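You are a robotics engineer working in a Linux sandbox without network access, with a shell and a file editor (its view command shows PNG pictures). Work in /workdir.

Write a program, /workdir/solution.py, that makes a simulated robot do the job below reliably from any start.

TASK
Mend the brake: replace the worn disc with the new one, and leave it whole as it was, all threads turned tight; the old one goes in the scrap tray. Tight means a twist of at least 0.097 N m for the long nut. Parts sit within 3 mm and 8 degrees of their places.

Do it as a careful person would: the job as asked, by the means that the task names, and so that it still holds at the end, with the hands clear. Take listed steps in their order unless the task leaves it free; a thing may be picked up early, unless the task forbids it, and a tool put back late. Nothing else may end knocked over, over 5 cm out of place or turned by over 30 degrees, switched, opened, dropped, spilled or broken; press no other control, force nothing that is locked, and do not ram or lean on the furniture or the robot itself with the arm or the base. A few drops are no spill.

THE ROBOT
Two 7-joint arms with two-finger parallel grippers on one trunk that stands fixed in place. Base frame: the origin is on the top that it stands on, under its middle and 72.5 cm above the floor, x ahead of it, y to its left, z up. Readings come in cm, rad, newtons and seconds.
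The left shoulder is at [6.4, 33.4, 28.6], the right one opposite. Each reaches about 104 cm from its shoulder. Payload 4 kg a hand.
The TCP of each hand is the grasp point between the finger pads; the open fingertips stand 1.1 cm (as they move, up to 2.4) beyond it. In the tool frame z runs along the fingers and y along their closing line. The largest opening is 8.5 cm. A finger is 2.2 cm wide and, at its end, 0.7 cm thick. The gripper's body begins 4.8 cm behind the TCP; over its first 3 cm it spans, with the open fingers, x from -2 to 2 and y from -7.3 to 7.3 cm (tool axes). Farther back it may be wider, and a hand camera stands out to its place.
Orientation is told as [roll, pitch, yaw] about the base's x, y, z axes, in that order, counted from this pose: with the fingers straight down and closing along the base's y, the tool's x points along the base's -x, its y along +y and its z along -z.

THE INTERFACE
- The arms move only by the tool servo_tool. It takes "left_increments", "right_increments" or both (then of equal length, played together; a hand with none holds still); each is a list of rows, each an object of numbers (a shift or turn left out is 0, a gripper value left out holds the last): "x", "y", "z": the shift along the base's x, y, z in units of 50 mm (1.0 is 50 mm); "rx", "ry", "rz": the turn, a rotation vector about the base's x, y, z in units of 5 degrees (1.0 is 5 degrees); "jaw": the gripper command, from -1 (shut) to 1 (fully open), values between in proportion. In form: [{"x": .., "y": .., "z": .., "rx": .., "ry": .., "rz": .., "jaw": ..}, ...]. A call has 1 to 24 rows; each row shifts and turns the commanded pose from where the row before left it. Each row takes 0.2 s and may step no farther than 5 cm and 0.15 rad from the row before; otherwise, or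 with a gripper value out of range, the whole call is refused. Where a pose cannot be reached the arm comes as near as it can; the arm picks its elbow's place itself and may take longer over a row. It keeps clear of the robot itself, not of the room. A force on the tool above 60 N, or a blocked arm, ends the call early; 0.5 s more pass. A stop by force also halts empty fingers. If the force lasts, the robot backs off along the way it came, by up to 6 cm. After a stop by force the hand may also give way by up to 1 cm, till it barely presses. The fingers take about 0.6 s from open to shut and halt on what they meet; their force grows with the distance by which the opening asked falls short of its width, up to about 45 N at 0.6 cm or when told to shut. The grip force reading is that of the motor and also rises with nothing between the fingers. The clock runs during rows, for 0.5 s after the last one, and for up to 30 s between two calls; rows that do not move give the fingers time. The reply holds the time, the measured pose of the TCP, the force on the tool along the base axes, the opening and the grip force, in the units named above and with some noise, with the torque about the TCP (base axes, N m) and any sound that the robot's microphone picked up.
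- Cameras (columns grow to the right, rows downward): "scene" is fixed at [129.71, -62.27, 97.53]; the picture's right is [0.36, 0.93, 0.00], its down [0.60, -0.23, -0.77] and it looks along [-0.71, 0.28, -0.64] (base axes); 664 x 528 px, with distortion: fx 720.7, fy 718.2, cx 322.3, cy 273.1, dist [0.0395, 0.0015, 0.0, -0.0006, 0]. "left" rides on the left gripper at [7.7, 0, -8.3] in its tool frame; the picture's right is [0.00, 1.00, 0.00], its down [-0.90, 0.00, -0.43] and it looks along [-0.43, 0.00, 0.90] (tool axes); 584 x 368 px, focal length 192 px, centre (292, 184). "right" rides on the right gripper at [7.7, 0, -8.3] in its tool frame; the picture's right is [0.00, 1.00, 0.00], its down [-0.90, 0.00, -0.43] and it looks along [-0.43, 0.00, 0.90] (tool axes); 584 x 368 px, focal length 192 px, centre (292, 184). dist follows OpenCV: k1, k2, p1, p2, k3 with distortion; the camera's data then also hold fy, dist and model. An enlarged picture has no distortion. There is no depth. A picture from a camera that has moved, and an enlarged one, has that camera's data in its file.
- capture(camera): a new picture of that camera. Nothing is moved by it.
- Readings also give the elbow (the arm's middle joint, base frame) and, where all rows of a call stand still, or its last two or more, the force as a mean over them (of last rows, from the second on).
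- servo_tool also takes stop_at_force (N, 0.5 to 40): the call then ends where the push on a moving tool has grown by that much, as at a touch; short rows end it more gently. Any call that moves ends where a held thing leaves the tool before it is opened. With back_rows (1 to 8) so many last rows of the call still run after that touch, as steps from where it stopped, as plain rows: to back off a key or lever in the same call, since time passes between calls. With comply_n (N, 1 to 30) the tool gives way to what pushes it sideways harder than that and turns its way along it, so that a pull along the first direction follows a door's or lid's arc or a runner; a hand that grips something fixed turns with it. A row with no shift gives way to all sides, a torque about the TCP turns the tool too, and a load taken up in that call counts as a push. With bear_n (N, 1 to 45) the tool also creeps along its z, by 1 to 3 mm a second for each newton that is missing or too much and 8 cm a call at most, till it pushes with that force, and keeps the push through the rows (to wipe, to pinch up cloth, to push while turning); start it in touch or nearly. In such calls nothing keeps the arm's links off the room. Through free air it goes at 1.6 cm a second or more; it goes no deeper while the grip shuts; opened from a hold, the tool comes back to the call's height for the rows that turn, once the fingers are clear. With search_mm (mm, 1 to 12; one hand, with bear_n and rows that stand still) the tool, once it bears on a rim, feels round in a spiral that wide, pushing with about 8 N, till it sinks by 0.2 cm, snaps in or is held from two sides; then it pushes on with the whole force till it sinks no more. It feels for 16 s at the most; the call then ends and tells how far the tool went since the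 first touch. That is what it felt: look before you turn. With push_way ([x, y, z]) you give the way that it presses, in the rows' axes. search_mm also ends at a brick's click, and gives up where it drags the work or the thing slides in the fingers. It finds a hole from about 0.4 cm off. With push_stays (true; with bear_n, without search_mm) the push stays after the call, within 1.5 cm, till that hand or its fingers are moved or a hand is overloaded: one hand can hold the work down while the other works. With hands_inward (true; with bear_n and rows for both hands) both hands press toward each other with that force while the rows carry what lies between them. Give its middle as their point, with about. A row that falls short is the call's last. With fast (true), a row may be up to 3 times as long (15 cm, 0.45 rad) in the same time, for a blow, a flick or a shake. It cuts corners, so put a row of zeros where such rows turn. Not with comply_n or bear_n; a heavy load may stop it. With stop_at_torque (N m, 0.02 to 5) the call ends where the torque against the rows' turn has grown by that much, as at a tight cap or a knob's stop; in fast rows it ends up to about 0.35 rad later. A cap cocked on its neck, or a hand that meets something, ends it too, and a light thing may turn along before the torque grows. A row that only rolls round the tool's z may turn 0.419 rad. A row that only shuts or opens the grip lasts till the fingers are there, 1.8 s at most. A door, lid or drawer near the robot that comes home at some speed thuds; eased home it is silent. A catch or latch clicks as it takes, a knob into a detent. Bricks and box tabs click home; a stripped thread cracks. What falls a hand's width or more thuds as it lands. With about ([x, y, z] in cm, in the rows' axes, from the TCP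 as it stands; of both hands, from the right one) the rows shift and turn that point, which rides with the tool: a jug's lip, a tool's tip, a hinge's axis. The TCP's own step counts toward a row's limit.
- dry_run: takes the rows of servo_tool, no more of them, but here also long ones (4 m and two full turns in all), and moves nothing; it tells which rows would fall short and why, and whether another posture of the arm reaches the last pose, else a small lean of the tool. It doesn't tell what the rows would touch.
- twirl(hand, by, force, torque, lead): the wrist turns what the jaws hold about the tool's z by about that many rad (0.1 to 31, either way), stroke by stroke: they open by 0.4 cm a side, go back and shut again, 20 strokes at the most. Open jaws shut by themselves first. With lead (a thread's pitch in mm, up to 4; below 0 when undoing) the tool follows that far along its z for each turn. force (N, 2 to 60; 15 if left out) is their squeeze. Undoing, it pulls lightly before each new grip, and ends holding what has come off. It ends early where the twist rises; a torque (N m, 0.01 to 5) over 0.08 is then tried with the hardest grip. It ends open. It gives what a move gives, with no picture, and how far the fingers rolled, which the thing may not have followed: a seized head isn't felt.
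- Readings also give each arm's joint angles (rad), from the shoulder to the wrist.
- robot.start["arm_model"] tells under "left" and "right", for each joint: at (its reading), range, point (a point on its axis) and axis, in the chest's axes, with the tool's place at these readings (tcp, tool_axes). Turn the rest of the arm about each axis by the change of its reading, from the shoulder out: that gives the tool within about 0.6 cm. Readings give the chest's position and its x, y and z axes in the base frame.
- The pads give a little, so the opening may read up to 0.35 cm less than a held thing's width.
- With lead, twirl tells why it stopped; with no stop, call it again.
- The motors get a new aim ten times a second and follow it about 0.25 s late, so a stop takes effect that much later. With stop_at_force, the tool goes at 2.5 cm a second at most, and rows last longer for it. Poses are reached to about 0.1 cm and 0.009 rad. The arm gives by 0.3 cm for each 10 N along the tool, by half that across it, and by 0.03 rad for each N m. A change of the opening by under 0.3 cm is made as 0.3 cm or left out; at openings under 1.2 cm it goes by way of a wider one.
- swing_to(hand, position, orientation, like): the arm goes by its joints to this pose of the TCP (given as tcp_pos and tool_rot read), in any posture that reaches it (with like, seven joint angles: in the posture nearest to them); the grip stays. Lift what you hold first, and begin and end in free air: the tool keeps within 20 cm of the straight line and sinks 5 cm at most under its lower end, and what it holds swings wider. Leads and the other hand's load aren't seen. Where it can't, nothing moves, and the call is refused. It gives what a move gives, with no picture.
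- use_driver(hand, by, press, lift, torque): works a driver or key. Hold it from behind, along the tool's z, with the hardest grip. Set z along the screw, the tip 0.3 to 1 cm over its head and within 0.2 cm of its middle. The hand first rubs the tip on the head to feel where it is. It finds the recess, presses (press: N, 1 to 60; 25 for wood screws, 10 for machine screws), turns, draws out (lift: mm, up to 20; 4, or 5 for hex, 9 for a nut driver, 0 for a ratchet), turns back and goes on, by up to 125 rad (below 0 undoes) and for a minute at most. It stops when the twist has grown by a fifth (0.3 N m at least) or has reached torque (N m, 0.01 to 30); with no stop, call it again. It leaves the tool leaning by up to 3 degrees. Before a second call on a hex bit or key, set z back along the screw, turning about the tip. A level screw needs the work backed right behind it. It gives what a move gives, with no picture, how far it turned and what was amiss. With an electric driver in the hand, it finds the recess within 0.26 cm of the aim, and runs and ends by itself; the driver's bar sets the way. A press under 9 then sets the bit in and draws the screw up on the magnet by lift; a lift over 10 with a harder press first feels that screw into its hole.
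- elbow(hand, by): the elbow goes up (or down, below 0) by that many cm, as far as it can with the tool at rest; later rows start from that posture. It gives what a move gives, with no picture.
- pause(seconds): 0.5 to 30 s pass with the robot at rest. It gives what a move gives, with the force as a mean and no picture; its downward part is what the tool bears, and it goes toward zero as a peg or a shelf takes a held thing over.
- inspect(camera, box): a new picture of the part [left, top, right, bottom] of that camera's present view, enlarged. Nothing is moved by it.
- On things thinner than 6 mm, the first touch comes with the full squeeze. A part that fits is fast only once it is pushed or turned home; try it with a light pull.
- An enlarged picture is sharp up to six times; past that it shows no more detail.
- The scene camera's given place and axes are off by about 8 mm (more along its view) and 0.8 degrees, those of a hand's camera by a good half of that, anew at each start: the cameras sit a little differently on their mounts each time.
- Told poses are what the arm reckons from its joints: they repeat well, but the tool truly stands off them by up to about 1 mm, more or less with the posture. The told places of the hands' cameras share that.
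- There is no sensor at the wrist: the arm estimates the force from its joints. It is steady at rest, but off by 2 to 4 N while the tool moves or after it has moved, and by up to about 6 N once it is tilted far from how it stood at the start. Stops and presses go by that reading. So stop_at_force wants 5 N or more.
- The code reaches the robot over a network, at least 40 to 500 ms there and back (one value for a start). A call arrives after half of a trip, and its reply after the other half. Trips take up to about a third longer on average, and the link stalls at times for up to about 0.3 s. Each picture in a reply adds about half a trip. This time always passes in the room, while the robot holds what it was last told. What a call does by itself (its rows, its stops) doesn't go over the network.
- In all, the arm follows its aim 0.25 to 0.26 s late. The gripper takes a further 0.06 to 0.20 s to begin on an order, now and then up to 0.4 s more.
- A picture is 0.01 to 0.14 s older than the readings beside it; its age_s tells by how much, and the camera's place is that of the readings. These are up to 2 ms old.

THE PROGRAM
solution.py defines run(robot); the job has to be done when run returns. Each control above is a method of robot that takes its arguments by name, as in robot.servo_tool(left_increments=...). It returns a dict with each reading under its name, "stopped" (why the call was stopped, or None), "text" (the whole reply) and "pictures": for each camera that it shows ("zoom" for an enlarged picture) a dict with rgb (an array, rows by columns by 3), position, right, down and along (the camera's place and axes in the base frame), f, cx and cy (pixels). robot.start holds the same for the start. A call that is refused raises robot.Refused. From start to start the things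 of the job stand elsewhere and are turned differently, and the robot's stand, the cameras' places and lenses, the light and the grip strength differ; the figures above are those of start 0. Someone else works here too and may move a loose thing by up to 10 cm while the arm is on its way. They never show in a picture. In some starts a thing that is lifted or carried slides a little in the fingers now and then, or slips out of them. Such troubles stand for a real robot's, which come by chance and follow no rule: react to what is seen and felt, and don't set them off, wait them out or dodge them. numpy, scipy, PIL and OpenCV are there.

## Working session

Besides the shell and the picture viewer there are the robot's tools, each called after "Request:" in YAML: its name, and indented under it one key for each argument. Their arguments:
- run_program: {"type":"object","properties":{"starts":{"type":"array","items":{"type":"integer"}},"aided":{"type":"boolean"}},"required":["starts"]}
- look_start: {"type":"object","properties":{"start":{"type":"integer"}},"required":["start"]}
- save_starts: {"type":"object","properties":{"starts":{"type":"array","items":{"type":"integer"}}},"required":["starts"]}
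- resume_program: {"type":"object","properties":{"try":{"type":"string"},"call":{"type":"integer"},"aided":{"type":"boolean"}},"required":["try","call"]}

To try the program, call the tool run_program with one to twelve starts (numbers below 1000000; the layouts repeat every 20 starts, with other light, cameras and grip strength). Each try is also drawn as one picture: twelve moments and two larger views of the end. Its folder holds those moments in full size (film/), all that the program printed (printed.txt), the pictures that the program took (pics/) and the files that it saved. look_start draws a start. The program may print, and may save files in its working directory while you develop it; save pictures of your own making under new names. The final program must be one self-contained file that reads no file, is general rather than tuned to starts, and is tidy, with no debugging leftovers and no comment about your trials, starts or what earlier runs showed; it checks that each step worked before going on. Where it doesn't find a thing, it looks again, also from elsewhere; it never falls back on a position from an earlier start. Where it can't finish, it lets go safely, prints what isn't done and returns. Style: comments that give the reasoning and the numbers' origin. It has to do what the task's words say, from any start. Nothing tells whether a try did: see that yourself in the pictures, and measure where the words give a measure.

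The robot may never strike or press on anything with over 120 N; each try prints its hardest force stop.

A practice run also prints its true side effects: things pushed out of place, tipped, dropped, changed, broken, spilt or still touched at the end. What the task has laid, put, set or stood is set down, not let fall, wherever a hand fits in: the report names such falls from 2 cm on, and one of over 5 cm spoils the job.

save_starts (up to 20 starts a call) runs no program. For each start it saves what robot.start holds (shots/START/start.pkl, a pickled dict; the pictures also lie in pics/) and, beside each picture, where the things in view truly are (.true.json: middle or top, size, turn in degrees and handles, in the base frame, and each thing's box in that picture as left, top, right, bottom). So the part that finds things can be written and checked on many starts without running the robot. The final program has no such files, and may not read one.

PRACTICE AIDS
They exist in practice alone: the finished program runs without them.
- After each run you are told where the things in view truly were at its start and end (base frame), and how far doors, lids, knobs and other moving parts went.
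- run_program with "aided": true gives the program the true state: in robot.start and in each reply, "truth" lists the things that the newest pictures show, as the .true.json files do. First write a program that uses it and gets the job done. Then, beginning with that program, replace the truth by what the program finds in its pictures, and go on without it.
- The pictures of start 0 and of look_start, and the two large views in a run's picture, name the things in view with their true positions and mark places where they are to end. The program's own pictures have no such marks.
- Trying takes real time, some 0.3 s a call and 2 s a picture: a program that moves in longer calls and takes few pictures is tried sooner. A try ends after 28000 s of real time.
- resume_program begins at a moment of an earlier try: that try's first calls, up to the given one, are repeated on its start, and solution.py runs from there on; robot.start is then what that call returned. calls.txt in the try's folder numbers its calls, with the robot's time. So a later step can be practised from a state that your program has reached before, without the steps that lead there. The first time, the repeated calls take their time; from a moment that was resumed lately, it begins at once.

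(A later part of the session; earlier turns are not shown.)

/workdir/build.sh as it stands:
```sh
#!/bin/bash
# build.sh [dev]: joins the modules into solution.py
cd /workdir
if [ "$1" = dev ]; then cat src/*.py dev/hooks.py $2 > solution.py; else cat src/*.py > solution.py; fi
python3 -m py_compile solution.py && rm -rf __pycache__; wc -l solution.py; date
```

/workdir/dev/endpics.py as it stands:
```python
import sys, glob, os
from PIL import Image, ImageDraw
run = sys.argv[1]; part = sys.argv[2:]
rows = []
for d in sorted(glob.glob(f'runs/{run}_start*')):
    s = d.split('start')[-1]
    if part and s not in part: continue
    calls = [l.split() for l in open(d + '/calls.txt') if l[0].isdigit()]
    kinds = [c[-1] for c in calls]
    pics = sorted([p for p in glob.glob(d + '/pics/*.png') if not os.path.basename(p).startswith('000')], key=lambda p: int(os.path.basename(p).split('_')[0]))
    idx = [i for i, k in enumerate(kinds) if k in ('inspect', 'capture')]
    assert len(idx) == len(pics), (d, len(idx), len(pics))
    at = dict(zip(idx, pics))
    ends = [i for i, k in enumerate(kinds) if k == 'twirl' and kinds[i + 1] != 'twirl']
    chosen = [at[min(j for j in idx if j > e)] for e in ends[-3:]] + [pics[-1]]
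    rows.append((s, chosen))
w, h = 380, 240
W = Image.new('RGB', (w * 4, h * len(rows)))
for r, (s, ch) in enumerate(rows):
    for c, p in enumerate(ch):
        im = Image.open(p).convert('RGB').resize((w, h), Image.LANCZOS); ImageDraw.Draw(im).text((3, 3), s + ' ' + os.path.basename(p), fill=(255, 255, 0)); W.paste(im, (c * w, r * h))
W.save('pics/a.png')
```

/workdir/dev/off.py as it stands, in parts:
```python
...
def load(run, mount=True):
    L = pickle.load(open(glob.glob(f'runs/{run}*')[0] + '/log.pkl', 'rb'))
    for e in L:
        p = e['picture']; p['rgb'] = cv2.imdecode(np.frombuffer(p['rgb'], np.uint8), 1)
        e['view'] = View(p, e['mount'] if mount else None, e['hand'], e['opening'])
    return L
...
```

View /workdir/pics/a.png

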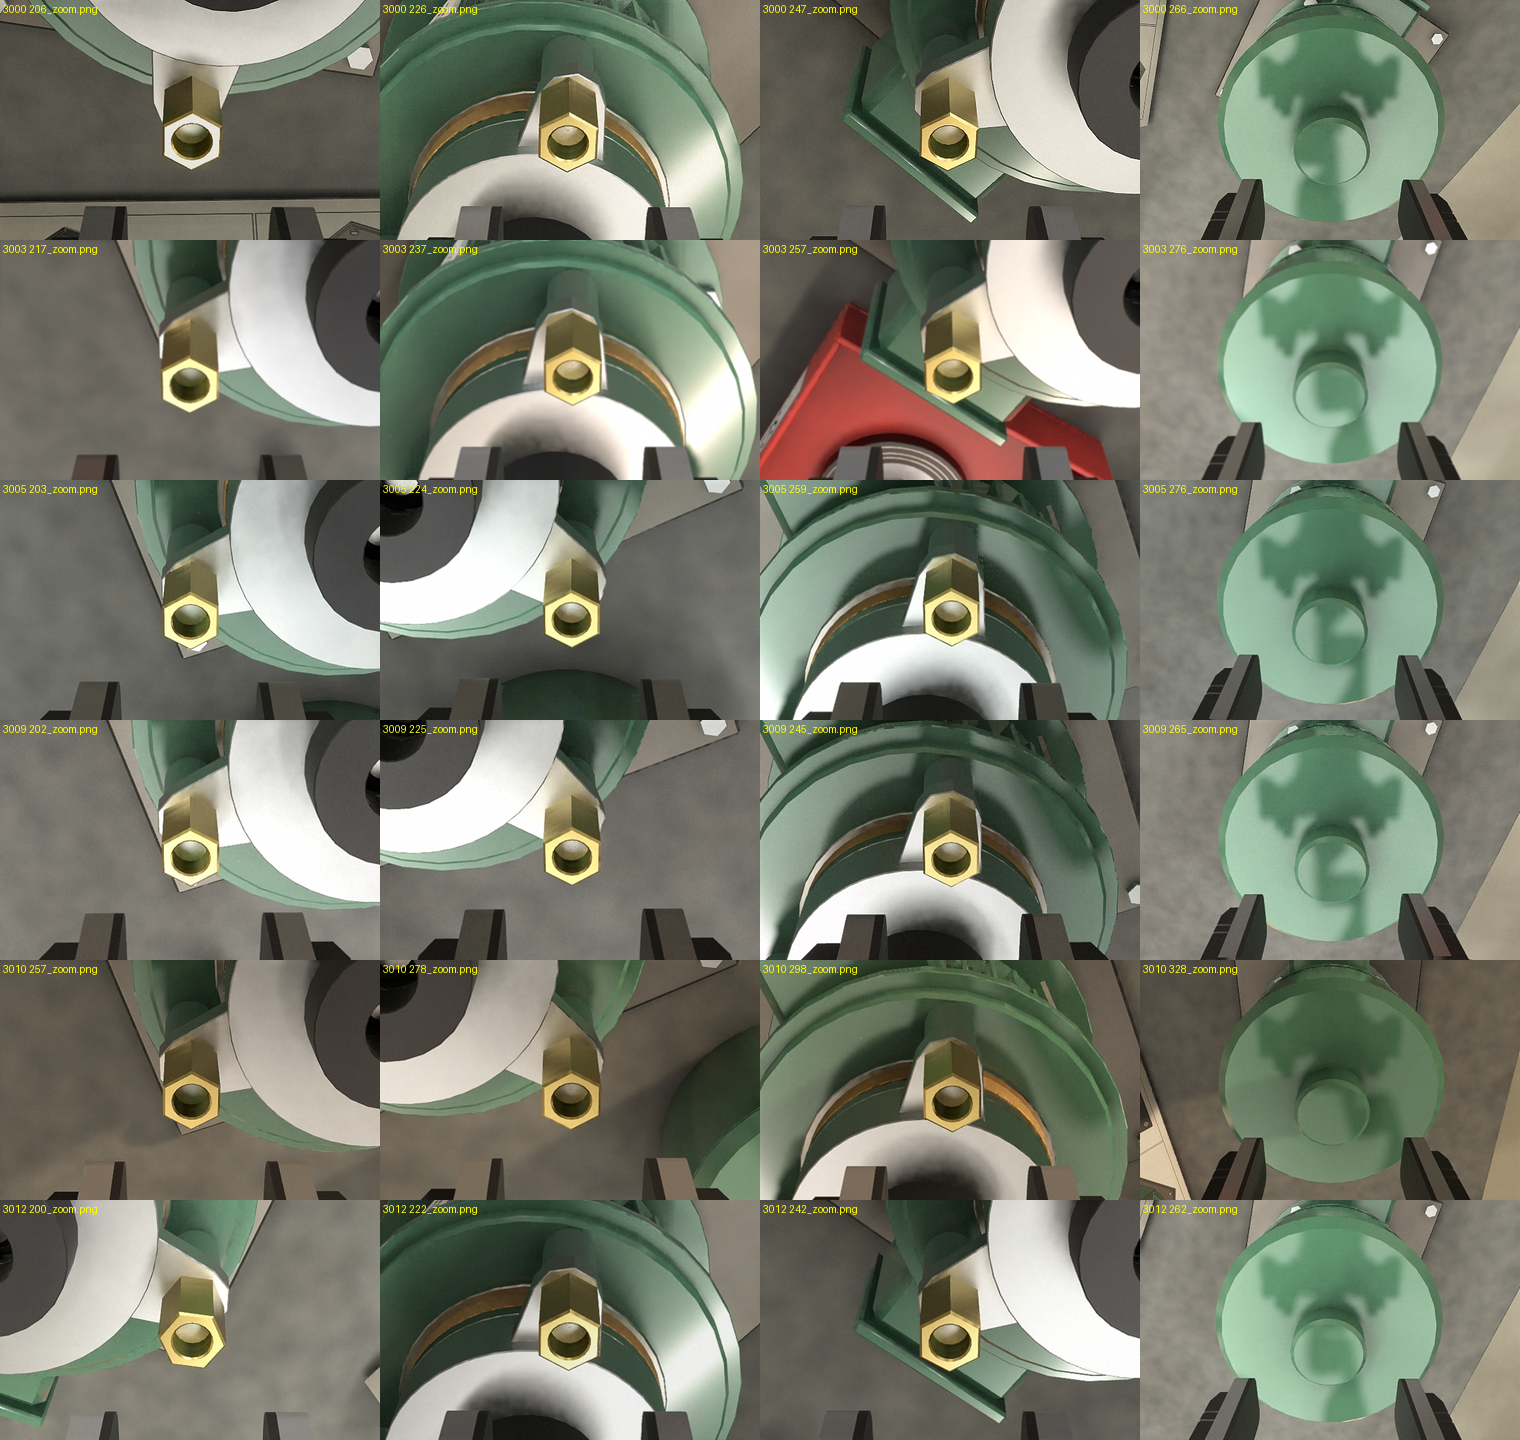

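```bash
cd /workdir && python3 dev/endpics.py 043 3013 3014 3016 3017 3018 3019
```

```text
(no output)
```

View /workdir/pics/a.png

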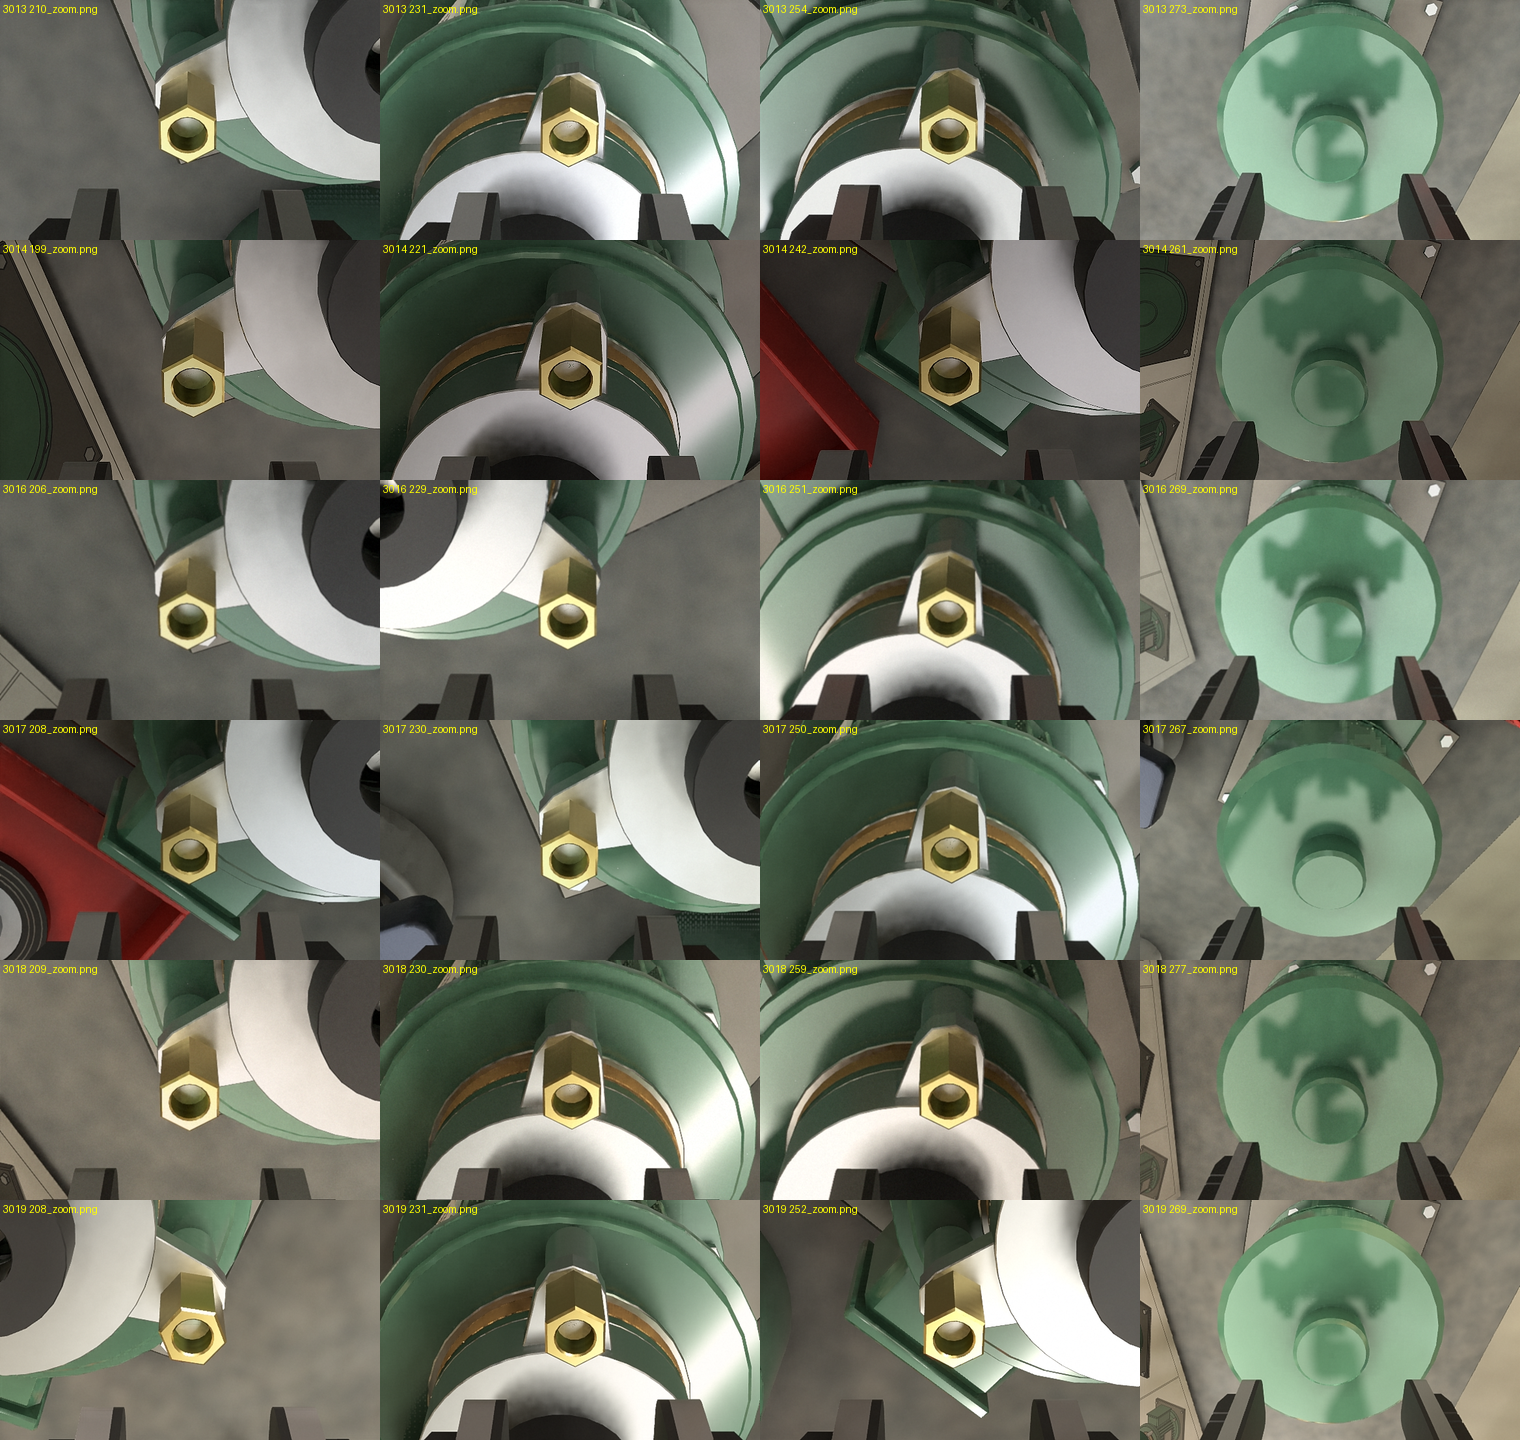

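View /workdir/runs/043_start3010/film.png

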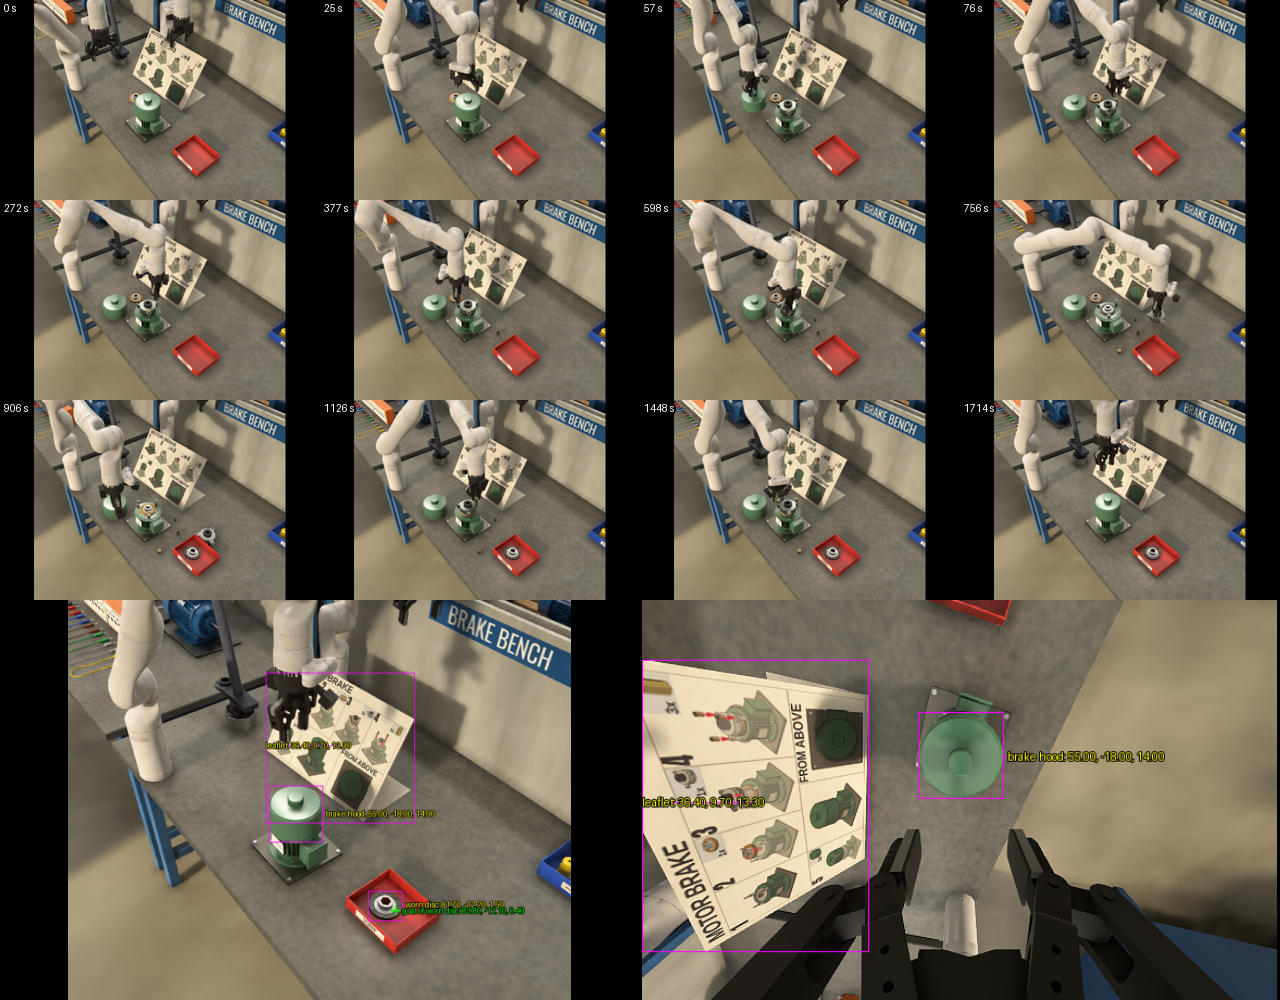

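```bash
cd /workdir && python3 - <<'E'
import json, pickle, glob, os
for s in range(20):
    T={}
    for c in ('scene','left','right'):
        for t in json.load(open(f'shots/{s}/pics/000_{c}.true.json'))['things']: T.setdefault(t['name'],t)
    st=pickle.load(open(f'shots/{s}/start.pkl','rb'))
    g=lambda n:(T[n].get('centre',T[n].get('top'))[:2], T[n]['yaw']) if n in T else None
    sides=set()
    for d in glob.glob('runs/03[0-9]_start*'):
        if int(d.split('start')[-1])%20==s:
            for f in glob.glob(d+'/state_*.pkl')[:1]: sides.add(pickle.load(open(f,'rb'))['side'])
    print(s, g('brake hood'), g('new disc'), g('scrap tray'), g('leaflet'), st['arm_model']['left']['point'][0], st['chest position'], sides)
E
ls dev
```

```text
0 ([35.0, -18.0], 0.0) ([20.6, -31.5], -94.0) ([65.0, -18.7], -8.0) ([38.6, 8.5], 10.0) [6.0, 33.0, -12.83] [-0.01, -0.03, 28.59] {'right'}
1 ([55.0, -18.0], 0.0) ([31.2, -17.4], 9.0) ([85.7, -13.1], -14.0) ([48.1, 11.7], -14.0) [6.0, 33.0, -12.83] [-0.02, 0.01, 28.57] {'right'}
2 ([45.0, -18.0], 0.0) ([29.6, -9.5], 143.0) ([73.1, -24.3], -11.0) ([34.3, 11.9], 12.0) [6.0, 33.0, -12.83] [-0.01, 0.0, 28.57] {'right'}
3 ([45.0, -18.0], 0.0) ([25.8, -24.3], -57.0) ([63.5, -13.6], 4.0) ([27.9, 12.9], 0.0) [6.0, 33.0, -12.83] [0.01, -0.01, 28.59] {'right'}
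4 ([45.0, -18.0], 0.0) ([17.5, -21.5], 166.0) ([78.0, -17.5], -18.0) ([32.4, 10.2], 17.0) [6.0, 33.0, -12.83] [0.01, -0.01, 28.58] {'right'}
5 ([55.0, -18.0], 0.0) ([34.4, -28.5], 52.0) ([88.9, -16.1], 7.0) ([60.1, 17.5], 12.0) [6.0, 33.0, -12.83] [-0.0, -0.0, 28.58] {'right'}
6 ([35.0, -18.0], 0.0) ([15.7, -22.7], 153.0) ([62.7, -23.3], 4.0) ([35.4, 8.7], 18.0) [6.0, 33.0, -12.83] [0.0, -0.01, 28.59] {'right'}
7 ([35.0, -18.0], 0.0) ([32.5, -32.4], -42.0) ([67.4, -28.3], 4.0) ([30.7, 5.5], -11.0) [6.0, 33.0, -12.83] [-0.01, -0.01, 28.57] {'right'}
8 ([45.0, -18.0], 0.0) ([22.0, -29.5], 73.0) ([72.0, -16.4], 12.0) ([41.6, 4.9], -3.0) [6.0, 33.0, -12.83] [0.01, -0.01, 28.58] {'right'}
9 ([55.0, -18.0], 0.0) ([24.0, -14.0], -177.0) ([83.0, -20.4], 38.0) ([38.8, 16.0], 11.0) [6.0, 33.0, -12.83] [-0.01, 0.01, 28.6] {'right'}
10 ([55.0, -18.0], 0.0) ([35.1, -12.0], 48.0) ([83.8, -12.1], 1.0) ([36.4, 9.7], 5.0) [6.0, 33.0, -12.83] [0.01, -0.01, 28.57] {'right'}
11 ([13.0, -15.0], 90.0) ([23.2, -34.0], -131.0) ([16.6, 12.6], 96.0) None [6.0, 33.0, -12.83] [-0.01, 0.01, 28.57] {'left'}
12 ([45.0, -18.0], 0.0) ([24.1, -27.0], -45.0) ([74.5, -12.0], -7.0) ([33.7, 13.0], -16.0) [6.0, 33.0, -12.83] [-0.02, 0.01, 28.58] {'right'}
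13 ([55.0, -18.0], 0.0) ([30.6, -28.1], -124.0) ([79.1, -23.8], 7.0) ([47.9, 15.7], -16.0) [6.0, 33.0, -12.83] [-0.0, -0.02, 28.59] {'right'}
14 ([45.0, -18.0], 0.0) ([20.1, -22.4], 164.0) ([65.4, -25.8], -18.0) ([29.7, 4.6], -4.0) [6.0, 33.0, -12.83] [-0.01, -0.02, 28.58] {'right'}
15 ([18.0, -15.0], 90.0) ([25.9, -40.4], -98.0) ([19.3, 16.4], 113.0) None [6.0, 33.0, -12.83] [0.0, -0.0, 28.58] {'left'}
16 ([55.0, -18.0], 0.0) ([37.9, -24.7], 171.0) ([77.0, -20.9], 9.0) ([55.0, 10.0], 19.0) [6.0, 33.0, -12.83] [0.01, 0.02, 28.57] {'right'}
17 ([18.0, 5.0], 90.0) ([27.0, -11.0], 166.0) ([22.0, 24.3], 91.0) None [6.0, 33.0, -12.83] [-0.0, -0.0, 28.58] {'right'}
18 ([55.0, -18.0], 0.0) ([34.7, -20.5], 36.0) ([84.7, -15.7], 36.0) ([48.2, 7.2], 8.0) [6.0, 33.0, -12.83] [-0.02, 0.01, 28.58] {'right'}
19 ([45.0, -18.0], 0.0) ([22.9, -21.8], 56.0) ([77.0, -11.6], -5.0) ([35.3, 7.6], 19.0) [6.0, 33.0, -12.83] [0.01, -0.01, 28.58] {'right'}
base.py
brief.sh
chaos.py
chaos_big.py
chaos_nut.py
e1.py
e2.py
e3.py
e4.py
e5.py
e6.py
e7.py
e8.py
endpics.py
endviews.py
fitdims.py
grasp.pkl
grasp_eval.py
grasp_set.py
hooks.py
ident.pkl
ident_set.py
kin.py
magnet_check.py
mkresume.sh
nutmap.py
off.py
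plan20.py
reach.py
resume.py
resume_extra.py
rolls.py
room20.py
s1.py
sub.py
t1.py
verdict.py
x.py
```

```bash
cd /workdir && ./build.sh dev
```

```text
2291 solution.py
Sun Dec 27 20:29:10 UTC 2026
```

Request:
run_program:
  starts: [411,415,417,431,435,437,400,406,407,401,404,402]
  aided: true

```text
start 411: the program ran to its end; ended at 1498 s after 232 calls; force stops 0; side effects: none; picture: runs/044_start411/film.png
truly, at the start (base frame, cm): new disc middle [23.2, -33.9, 1.1], turned -131.0 degrees; brake hood middle [13.0, -15.0, 14.0], turned 90.0 degrees; scrap tray top [16.6, 12.6, 0.4], turned 96.0 degrees
truly, at the end (base frame, cm): new disc middle [13.0, -15.0, 11.6], turned -90.0 degrees; brake hood middle [13.0, -15.0, 14.0], turned 91.0 degrees; worn disc middle [16.7, 12.7, 1.5], turned 67.0 degrees; scrap tray top [16.6, 12.6, 0.4], turned 96.0 degrees

start 415: the program ran to its end; ended at 1479 s after 241 calls; force stops 0; side effects: none; picture: runs/044_start415/film.png
truly, at the start (base frame, cm): new disc middle [25.9, -40.4, 1.1], turned -98.0 degrees; brake hood middle [18.0, -15.0, 14.0], turned 90.0 degrees; scrap tray top [19.3, 16.4, 0.4], turned 113.0 degrees
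truly, at the end (base frame, cm): new disc middle [18.0, -15.0, 11.6], turned -150.0 degrees; brake hood middle [18.0, -15.0, 14.0], turned 90.0 degrees; worn disc middle [19.3, 16.4, 1.5], turned 132.0 degrees; scrap tray top [19.3, 16.4, 0.4], turned 113.0 degrees

start 417: the program ran to its end; ended at 1565 s after 233 calls; force stops 0; side effects: none; picture: runs/044_start417/film.png
truly, at the start (base frame, cm): new disc middle [27.0, -11.0, 1.1], turned 166.0 degrees; brake hood middle [18.0, 5.0, 14.0], turned 90.0 degrees; scrap tray top [22.0, 24.3, 0.4], turned 91.0 degrees
truly, at the end (base frame, cm): new disc middle [18.0, 5.0, 11.6], turned -151.0 degrees; brake hood middle [18.0, 5.0, 14.0], turned 90.0 degrees; worn disc middle [21.9, 24.2, 1.5], turned 106.0 degrees; scrap tray top [22.0, 24.3, 0.4], turned 91.0 degrees; scrap tray middle [22.0, 24.3, 1.8], turned 91.0 degrees
Trying again: the hood is not where it was.

start 431: the program ran to its end; ended at 1491 s after 235 calls; force stops 0; side effects: none; picture: runs/044_start431/film.png
truly, at the start (base frame, cm): new disc middle [23.2, -33.9, 1.1], turned -131.0 degrees; brake hood middle [13.0, -15.0, 14.0], turned 90.0 degrees; scrap tray top [16.6, 12.6, 0.4], turned 96.0 degrees
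truly, at the end (base frame, cm): new disc middle [13.0, -15.0, 11.6], turned -150.0 degrees; brake magnet middle [12.0, -15.1, 13.3], turned 90.0 degrees; long nut middle [8.0, -15.0, 14.3], turned 69.0 degrees; long nut middle [15.5, -19.3, 14.3], turned 70.0 degrees; long nut middle [15.5, -10.7, 14.3], turned -111.0 degrees; brake hood middle [13.0, -15.0, 14.0], turned 91.0 degrees; worn disc middle [16.8, 12.7, 1.5], turned 66.0 degrees; scrap tray top [16.6, 12.6, 0.4], turned 96.0 degrees
Trying again: the long nut 1 slipped out of the fingers.

start 435: the program ran to its end; ended at 1520 s after 234 calls; force stops 0; side effects: none; picture: runs/044_start435/film.png
truly, at the start (base frame, cm): new disc middle [25.9, -40.4, 1.1], turned -98.0 degrees; brake hood middle [18.0, -15.0, 14.0], turned 90.0 degrees; scrap tray top [19.3, 16.4, 0.4], turned 113.0 degrees
truly, at the end (base frame, cm): new disc middle [18.0, -15.0, 11.6], turned -149.0 degrees; brake hood middle [18.0, -15.0, 14.0], turned 91.0 degrees; worn disc middle [19.4, 16.5, 1.5], turned 124.0 degrees; scrap tray top [19.3, 16.4, 0.4], turned 113.0 degrees

start 437: the program ran to its end; ended at 1563 s after 233 calls; force stops 0; side effects: none; picture: runs/044_start437/film.png
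truly, at the start (base frame, cm): new disc middle [27.0, -11.0, 1.1], turned 166.0 degrees; brake hood middle [18.0, 5.0, 14.0], turned 90.0 degrees; scrap tray top [22.0, 24.3, 0.4], turned 91.0 degrees
truly, at the end (base frame, cm): brake hood middle [18.0, 5.0, 14.0], turned 89.0 degrees; worn disc middle [22.1, 24.3, 1.5], turned 106.0 degrees; scrap tray top [22.0, 24.3, 0.4], turned 91.0 degrees; scrap tray middle [22.0, 24.3, 1.8], turned 91.0 degrees

start 400: the program ran to its end; ended at 1516 s after 230 calls; force stops 0; side effects: none; picture: runs/044_start400/film.png
truly, at the start (base frame, cm): new disc middle [20.6, -31.5, 1.1], turned -94.0 degrees; brake hood middle [35.0, -18.0, 14.0], turned 0.0 degrees; scrap tray top [65.0, -18.7, 0.4], turned -8.0 degrees; leaflet middle [38.6, 8.5, 13.3], turned 10.0 degrees
truly, at the end (base frame, cm): new disc middle [35.0, -18.0, 11.6], turned -120.0 degrees; brake hood middle [35.0, -18.0, 14.0], turned -1.0 degrees; worn disc middle [65.1, -18.7, 1.5], turned -12.0 degrees; scrap tray top [65.0, -18.7, 0.4], turned -8.0 degrees; leaflet middle [38.6, 8.5, 13.3], turned 10.0 degrees

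start 406: the program ran to its end; ended at 1552 s after 254 calls; force stops 0; side effects: none; picture: runs/044_start406/film.png
truly, at the start (base frame, cm): new disc middle [15.7, -22.7, 1.1], turned 153.0 degrees; brake hood middle [35.0, -18.0, 14.0], turned 0.0 degrees; scrap tray top [62.7, -23.3, 0.4], turned 4.0 degrees; leaflet middle [35.3, 8.7, 13.3], turned 18.0 degrees
truly, at the end (base frame, cm): brake hood middle [35.0, -18.0, 14.0], turned 0.0 degrees; worn disc middle [62.8, -23.3, 1.5], turned 11.0 degrees; scrap tray top [62.7, -23.3, 0.4], turned 4.0 degrees; leaflet middle [35.3, 8.7, 13.3], turned 18.0 degrees
Trying again: the magnet slipped out of the fingers.
Trying again: the magnet slipped out of the fingers.

start 407: the program ran to its end; ended at 1504 s after 238 calls; force stops 0; side effects: none; picture: runs/044_start407/film.png
truly, at the start (base frame, cm): new disc middle [32.5, -32.4, 1.1], turned -42.0 degrees; brake hood middle [35.0, -18.0, 14.0], turned 0.0 degrees; scrap tray top [67.4, -28.3, 0.4], turned 4.0 degrees; leaflet middle [30.7, 5.5, 13.3], turned -11.0 degrees
truly, at the end (base frame, cm): new disc middle [35.0, -18.0, 11.6], turned -2.0 degrees; brake hood middle [35.0, -18.0, 14.0], turned 0.0 degrees; worn disc middle [67.4, -28.3, 1.5], turned -11.0 degrees; scrap tray top [67.4, -28.3, 0.4], turned 4.0 degrees; leaflet middle [30.7, 5.5, 13.3], turned -11.0 degrees

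start 401: the program ran to its end; ended at 1526 s after 235 calls; force stops 0; side effects: none; picture: runs/044_start401/film.png
truly, at the start (base frame, cm): new disc middle [31.2, -17.4, 1.1], turned 9.0 degrees; brake hood middle [55.0, -18.0, 14.0], turned 0.0 degrees; scrap tray top [85.7, -13.1, 0.4], turned -14.0 degrees; leaflet middle [48.1, 11.7, 13.3], turned -14.0 degrees
truly, at the end (base frame, cm): new disc middle [55.0, -18.0, 11.6], turned 0.0 degrees; brake hood middle [55.0, -18.0, 14.0], turned 0.0 degrees; worn disc middle [83.5, -12.5, 1.5], turned -29.0 degrees; scrap tray top [85.7, -13.1, 0.4], turned -14.0 degrees; leaflet middle [48.1, 11.7, 13.3], turned -14.0 degrees

start 404: the program ran to its end; ended at 1465 s after 240 calls; force stops 0; side effects: none; picture: runs/044_start404/film.png
truly, at the start (base frame, cm): new disc middle [17.5, -21.5, 1.1], turned 166.0 degrees; brake hood middle [45.0, -18.0, 14.0], turned 0.0 degrees; scrap tray top [78.0, -17.5, 0.4], turned -18.0 degrees; leaflet middle [32.4, 10.2, 13.3], turned 17.0 degrees; scrap tray middle [78.0, -17.5, 1.8], turned -18.0 degrees
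truly, at the end (base frame, cm): brake hood middle [45.0, -18.0, 14.0], turned 0.0 degrees; worn disc middle [75.9, -16.7, 1.5], turned -18.0 degrees; scrap tray top [78.0, -17.5, 0.4], turned -18.0 degrees; leaflet middle [32.4, 10.2, 13.3], turned 17.0 degrees

start 402: the program ran to its end; ended at 1515 s after 238 calls; force stops 0; side effects: none; picture: runs/044_start402/film.png
truly, at the start (base frame, cm): new disc middle [29.6, -9.5, 1.1], turned 143.0 degrees; brake hood middle [45.0, -18.0, 14.0], turned 0.0 degrees; scrap tray top [73.1, -24.3, 0.4], turned -11.0 degrees; leaflet middle [34.3, 11.9, 13.3], turned 12.0 degrees
truly, at the end (base frame, cm): new disc middle [45.0, -18.1, 11.6], turned 120.0 degrees; brake hood middle [45.0, -18.0, 14.0], turned 1.0 degrees; worn disc middle [73.2, -24.3, 1.5], turned -27.0 degrees; scrap tray top [73.2, -24.3, 0.4], turned -11.0 degrees; leaflet middle [34.3, 11.9, 13.3], turned 12.0 degrees
```

```bash
cd /workdir && python3 dev/verdict.py 044; grep -h -o "cpu .*" runs/044_*/log.txt | tr '\n' ' '; grep -h "twirl" runs/044_*/log.txt | grep "torque" | grep -o "q\[.*" | cut -d']' -f2- | sed 's/[0-9.]\+ rad/N rad/' | cut -c1-140 | sort | uniq -c | sort -rn | head -12
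```

```text
044_start400 disc 0.0/0 | magnet 0.0/-1 | hood 0.0/-1 | nuts 17.2 20.0 19.8 | worn 0.1 z1.5 | tight 3+0 search 0 rock 0 changed 2 
044_start401 disc 0.0/0 | magnet 0.1/0 | hood 0.0/0 | nuts 0.0 0.0 0.0 | worn 2.3 z1.5 | tight 3+0 search 0 rock 0 changed 0 
044_start402 disc 0.1/0 | magnet 0.1/0 | hood 0.0/1 | nuts 0.0 0.0 0.0 | worn 0.0 z1.5 | tight 3+0 search 1 rock 0 changed 2 
044_start404 disc 0.0/-1 | magnet 0.1/0 | hood 0.0/0 | nuts 0.0 0.0 0.0 | worn 2.2 z1.5 | tight 3+0 search 0 rock 0 changed 0 
044_start406 disc 0.0/0 | magnet 0.0/0 | hood 0.0/0 | nuts 0.1 0.1 0.1 | worn 0.1 z1.5 | tight 3+0 search 1 rock 0 changed 5 
      the magnet slipped out of the fingers. the magnet slipped out of the fingers.
044_start407 disc 0.0/-2 | magnet 0.0/0 | hood 0.0/0 | nuts 26.3 28.9 30.5 | worn 0.0 z1.5 | tight 3+0 search 1 rock 0 changed 0 
044_start411 disc 0.0/0 | magnet 0.1/0 | hood 0.0/1 | nuts 16.9 18.6 16.4 | worn 0.1 z1.5 | tight 3+0 search 0 rock 0 changed 2 
044_start415 disc 0.0/0 | magnet 0.0/0 | hood 0.0/0 | nuts 16.4 19.3 18.1 | worn 0.0 z1.5 | tight 3+0 search 0 rock 0 changed 1 
044_start417 disc 0.0/-1 | magnet 0.0/-1 | hood 0.0/0 | nuts 0.1 0.1 0.1 | worn 0.1 z1.5 | tight 3+0 search 1 rock 0 changed 0 
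      the hood is not where it was.
044_start431 disc 0.0/0 | magnet 0.1/0 | hood 0.0/1 | nuts 0.1 0.1 0.1 | worn 0.2 z1.5 | tight 3+0 search 0 rock 0 changed 0 
      the long nut 1 slipped out of the fingers.
044_start435 disc 0.0/1 | magnet 0.0/1 | hood 0.0/1 | nuts 16.2 19.2 18.0 | worn 0.1 z1.5 | tight 3+0 search 0 rock 0 changed 1 
044_start437 disc 0.0/1 | magnet 0.0/-1 | hood 0.0/-1 | nuts 0.0 0.0 0.0 | worn 0.1 z1.5 | tight 3+0 search 0 rock 0 changed 0 
cpu 29.196961959 cpu 26.78683528 cpu 28.33311057 cpu 26.512060232 cpu 59.661434525 cpu 30.002499321 cpu 27.429689645 cpu 28.067944624 cpu 33.846475729 cpu 32.601378131 cpu 28.714250471 cpu 28.525645017      30   ['fingers rolled: 15.708', 'strokes: 6']
     14  the twist at the wrist rose to the torque asked for ['fingers rolled: 5.62', 'strokes: 4']
      8   ['fingers rolled: 16.232', 'strokes: 6']
      8   ['fingers rolled: 15.882', 'strokes: 6']
      7   ['fingers rolled: 16.057', 'strokes: 6']
      5  the twist at the wrist rose to the torque asked for ['fingers rolled: 6.301', 'strokes: 5']
      3  the twist at the wrist rose to the torque asked for ['fingers rolled: 6.51', 'strokes: 5']
      3   ['fingers rolled: 16.755', 'strokes: 6']
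      3   ['fingers rolled: 15.533', 'strokes: 6']
      2  the twist at the wrist rose to the torque asked for ['fingers rolled: 8.762', 'strokes: 5']
      2  the twist at the wrist rose to the torque asked for ['fingers rolled: 8.308', 'strokes: 5']
      2  the twist at the wrist rose to the torque asked for ['fingers rolled: 6.964', 'strokes: 5']
```

Request:
run_program:
  starts: [451,455,457,420,426,427,408,409,413,414,416,419]
  aided: true

```text
start 451: the program ran to its end; ended at 1530 s after 225 calls; force stops 0; side effects: none; picture: runs/045_start451/film.png
truly, at the start (base frame, cm): new disc middle [23.2, -33.9, 1.1], turned -131.0 degrees; brake hood middle [13.0, -15.0, 14.0], turned 90.0 degrees; scrap tray top [16.6, 12.6, 0.4], turned 96.0 degrees
truly, at the end (base frame, cm): new disc middle [13.0, -15.0, 11.6], turned -90.0 degrees; brake hood middle [13.0, -15.0, 14.0], turned 91.0 degrees; worn disc middle [16.8, 12.7, 1.5], turned 81.0 degrees; scrap tray top [16.6, 12.6, 0.4], turned 96.0 degrees

start 455: the program ran to its end; ended at 1641 s after 274 calls; force stops 0; side effects: none; picture: runs/045_start455/film.png
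truly, at the start (base frame, cm): new disc middle [25.9, -40.4, 1.1], turned -98.0 degrees; brake hood middle [18.0, -15.0, 14.0], turned 90.0 degrees; scrap tray top [19.3, 16.4, 0.4], turned 113.0 degrees
truly, at the end (base frame, cm): new disc middle [18.0, -15.0, 11.6], turned -149.0 degrees; brake hood middle [18.0, -15.0, 14.0], turned 91.0 degrees; worn disc middle [19.3, 16.3, 1.5], turned 132.0 degrees; scrap tray top [19.3, 16.4, 0.4], turned 113.0 degrees; leaflet middle [-14.0, -27.9, 13.3], turned 99.0 degrees
Trying again: the long nut 1 does not turn tight.

start 457: the program ran to its end; ended at 1472 s after 230 calls; force stops 0; side effects: none; picture: runs/045_start457/film.png
truly, at the start (base frame, cm): new disc middle [27.0, -11.0, 1.1], turned 166.0 degrees; brake hood middle [18.0, 5.0, 14.0], turned 90.0 degrees; scrap tray top [22.0, 24.3, 0.4], turned 91.0 degrees; scrap tray middle [22.0, 24.3, 1.8], turned 91.0 degrees
truly, at the end (base frame, cm): new disc middle [18.0, 5.0, 11.6], turned -147.0 degrees; brake hood middle [18.0, 5.0, 14.0], turned 90.0 degrees; worn disc middle [22.0, 24.2, 1.5], turned 90.0 degrees; scrap tray top [22.0, 24.3, 0.4], turned 91.0 degrees; scrap tray middle [22.0, 24.3, 1.8], turned 91.0 degrees

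start 420: the program ran to its end; ended at 1629 s after 305 calls; force stops 0; side effects: none; picture: runs/045_start420/film.png
truly, at the start (base frame, cm): new disc middle [20.6, -31.5, 1.1], turned -94.0 degrees; brake hood middle [35.0, -18.0, 14.0], turned 0.0 degrees; scrap tray top [65.0, -18.7, 0.4], turned -8.0 degrees; leaflet middle [38.6, 8.5, 13.3], turned 10.0 degrees
truly, at the end (base frame, cm): new disc middle [35.0, -18.0, 11.6], turned -117.0 degrees; brake hood middle [35.0, -18.0, 14.0], turned 0.0 degrees; worn disc middle [65.1, -18.8, 1.5], turned -22.0 degrees; scrap tray top [65.0, -18.7, 0.4], turned -8.0 degrees; leaflet middle [38.6, 8.5, 13.3], turned 10.0 degrees
Trying again: the magnet slipped out of the fingers.
Trying again: the long nut 1 slipped out of the fingers.

start 426: the program ran to its end; ended at 1615 s after 283 calls; force stops 0; side effects: none; picture: runs/045_start426/film.png
truly, at the start (base frame, cm): new disc middle [15.7, -22.7, 1.1], turned 153.0 degrees; brake hood middle [35.0, -18.0, 14.0], turned 0.0 degrees; scrap tray top [62.7, -23.3, 0.4], turned 4.0 degrees; leaflet middle [35.3, 8.7, 13.3], turned 18.0 degrees; scrap tray middle [62.7, -23.3, 1.8], turned 4.0 degrees
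truly, at the end (base frame, cm): brake hood middle [35.0, -18.0, 14.0], turned -1.0 degrees; worn disc middle [62.7, -23.3, 1.5], turned -11.0 degrees; scrap tray top [62.7, -23.3, 0.4], turned 4.0 degrees; leaflet middle [35.3, 8.7, 13.3], turned 18.0 degrees
Trying again: the new disc is not where it was.
Trying again: the new disc does not go home.

start 427: the program ran to its end; ended at 1529 s after 253 calls; force stops 0; side effects: none; picture: runs/045_start427/film.png
truly, at the start (base frame, cm): new disc middle [32.5, -32.4, 1.1], turned -42.0 degrees; brake hood middle [35.0, -18.0, 14.0], turned 0.0 degrees; scrap tray top [67.4, -28.3, 0.4], turned 4.0 degrees; leaflet middle [30.7, 5.5, 13.3], turned -11.0 degrees
truly, at the end (base frame, cm): new disc middle [35.0, -18.0, 11.6], turned -1.0 degrees; brake hood middle [35.0, -18.0, 14.0], turned 0.0 degrees; worn disc middle [67.4, -28.3, 1.5], turned -41.0 degrees; scrap tray top [67.5, -28.3, 0.4], turned 4.0 degrees; leaflet middle [30.7, 5.5, 13.3], turned -11.0 degrees
Trying again: the magnet is not where it was.

start 408: the program ran to its end; ended at 1483 s after 230 calls; force stops 0; side effects: none; picture: runs/045_start408/film.png
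truly, at the start (base frame, cm): new disc middle [22.0, -29.5, 1.1], turned 73.0 degrees; brake hood middle [45.0, -18.0, 14.0], turned 0.0 degrees; scrap tray top [72.0, -16.4, 0.4], turned 12.0 degrees; leaflet middle [41.6, 4.8, 13.3], turned -3.0 degrees; scrap tray middle [72.0, -16.4, 1.8], turned 12.0 degrees
truly, at the end (base frame, cm): brake hood middle [45.0, -18.0, 14.0], turned -1.0 degrees; worn disc middle [72.1, -16.4, 1.5], turned -3.0 degrees; scrap tray top [72.0, -16.4, 0.4], turned 12.0 degrees; leaflet middle [41.6, 4.8, 13.3], turned -3.0 degrees

start 409: the program ran to its end; ended at 1489 s after 235 calls; force stops 0; side effects: none; picture: runs/045_start409/film.png
truly, at the start (base frame, cm): new disc middle [24.0, -14.0, 1.1], turned -177.0 degrees; brake hood middle [55.0, -18.0, 14.0], turned 0.0 degrees; scrap tray top [83.0, -20.4, 0.4], turned 38.0 degrees; leaflet middle [38.8, 16.0, 13.3], turned 11.0 degrees
truly, at the end (base frame, cm): new disc middle [55.0, -18.1, 11.6], turned 121.0 degrees; brake hood middle [55.0, -18.0, 14.0], turned 0.0 degrees; worn disc middle [83.0, -20.4, 1.5], turned -23.0 degrees; scrap tray top [83.0, -20.4, 0.4], turned 38.0 degrees; leaflet middle [38.8, 16.0, 13.3], turned 11.0 degrees

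start 413: the program ran to its end; ended at 1473 s after 235 calls; force stops 0; side effects: none; picture: runs/045_start413/film.png
truly, at the start (base frame, cm): new disc middle [30.6, -28.1, 1.1], turned -124.0 degrees; brake hood middle [55.0, -18.0, 14.0], turned 0.0 degrees; scrap tray top [79.1, -23.8, 0.4], turned 7.0 degrees; leaflet middle [47.9, 15.8, 13.3], turned -16.0 degrees
truly, at the end (base frame, cm): new disc middle [55.0, -18.0, 11.6], turned -177.0 degrees; brake hood middle [55.0, -18.0, 14.0], turned 0.0 degrees; worn disc middle [76.9, -24.0, 1.5], turned -22.0 degrees; scrap tray top [79.1, -23.8, 0.4], turned 7.0 degrees; leaflet middle [47.9, 15.8, 13.3], turned -16.0 degrees; scrap tray middle [79.1, -23.8, 1.8], turned 7.0 degrees

start 414: the program ran to its end; ended at 1582 s after 265 calls; force stops 0; side effects: none; picture: runs/045_start414/film.png
truly, at the start (base frame, cm): new disc middle [20.1, -22.4, 1.1], turned 164.0 degrees; brake hood middle [45.0, -18.0, 14.0], turned 0.0 degrees; scrap tray top [65.4, -25.8, 0.4], turned -18.0 degrees; leaflet middle [29.7, 4.6, 13.3], turned -4.0 degrees; scrap tray middle [65.4, -25.8, 1.8], turned -18.0 degrees
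truly, at the end (base frame, cm): brake hood middle [45.0, -18.0, 14.0], turned 12.0 degrees; worn disc middle [65.4, -25.8, 1.5], turned -18.0 degrees; scrap tray top [65.4, -25.8, 0.4], turned -18.0 degrees; leaflet middle [29.7, 4.6, 13.3], turned -4.0 degrees; scrap tray middle [65.4, -25.8, 1.8], turned -18.0 degrees
Trying again: the magnet slipped out of the fingers.
Trying again: the hood slipped out of the fingers.

start 416: the program ran to its end; ended at 1553 s after 259 calls; force stops 0; side effects: none; picture: runs/045_start416/film.png
truly, at the start (base frame, cm): new disc middle [37.9, -24.7, 1.1], turned 171.0 degrees; brake hood middle [55.0, -18.0, 14.0], turned 0.0 degrees; scrap tray top [77.0, -20.9, 0.4], turned 9.0 degrees; leaflet middle [55.0, 10.0, 13.3], turned 19.0 degrees
truly, at the end (base frame, cm): new disc middle [55.0, -18.0, 11.6], turned -120.0 degrees; brake hood middle [55.0, -18.0, 14.0], turned 10.0 degrees; worn disc middle [77.0, -20.8, 1.5], turned -6.0 degrees; scrap tray top [77.0, -20.9, 0.4], turned 9.0 degrees; leaflet middle [55.0, 10.0, 13.3], turned 19.0 degrees; scrap tray middle [77.0, -20.9, 1.8], turned 9.0 degrees
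Trying again: the magnet slipped out of the fingers.
Trying again: the hood slipped out of the fingers.

start 419: the program ran to its end; ended at 1507 s after 246 calls; force stops 0; side effects: none; picture: runs/045_start419/film.png
truly, at the start (base frame, cm): new disc middle [22.9, -21.8, 1.1], turned 56.0 degrees; brake hood middle [45.0, -18.0, 14.0], turned 0.0 degrees; scrap tray top [77.0, -11.6, 0.4], turned -5.0 degrees; leaflet middle [35.3, 7.6, 13.3], turned 19.0 degrees
truly, at the end (base frame, cm): new disc middle [45.0, -18.0, 11.6], turned -3.0 degrees; brake hood middle [45.0, -18.0, 14.0], turned 1.0 degrees; worn disc middle [74.9, -11.3, 1.5], turned -21.0 degrees; scrap tray top [77.0, -11.6, 0.4], turned -5.0 degrees; leaflet middle [35.3, 7.6, 13.3], turned 19.0 degrees
Trying again: the magnet is not where it was.
```

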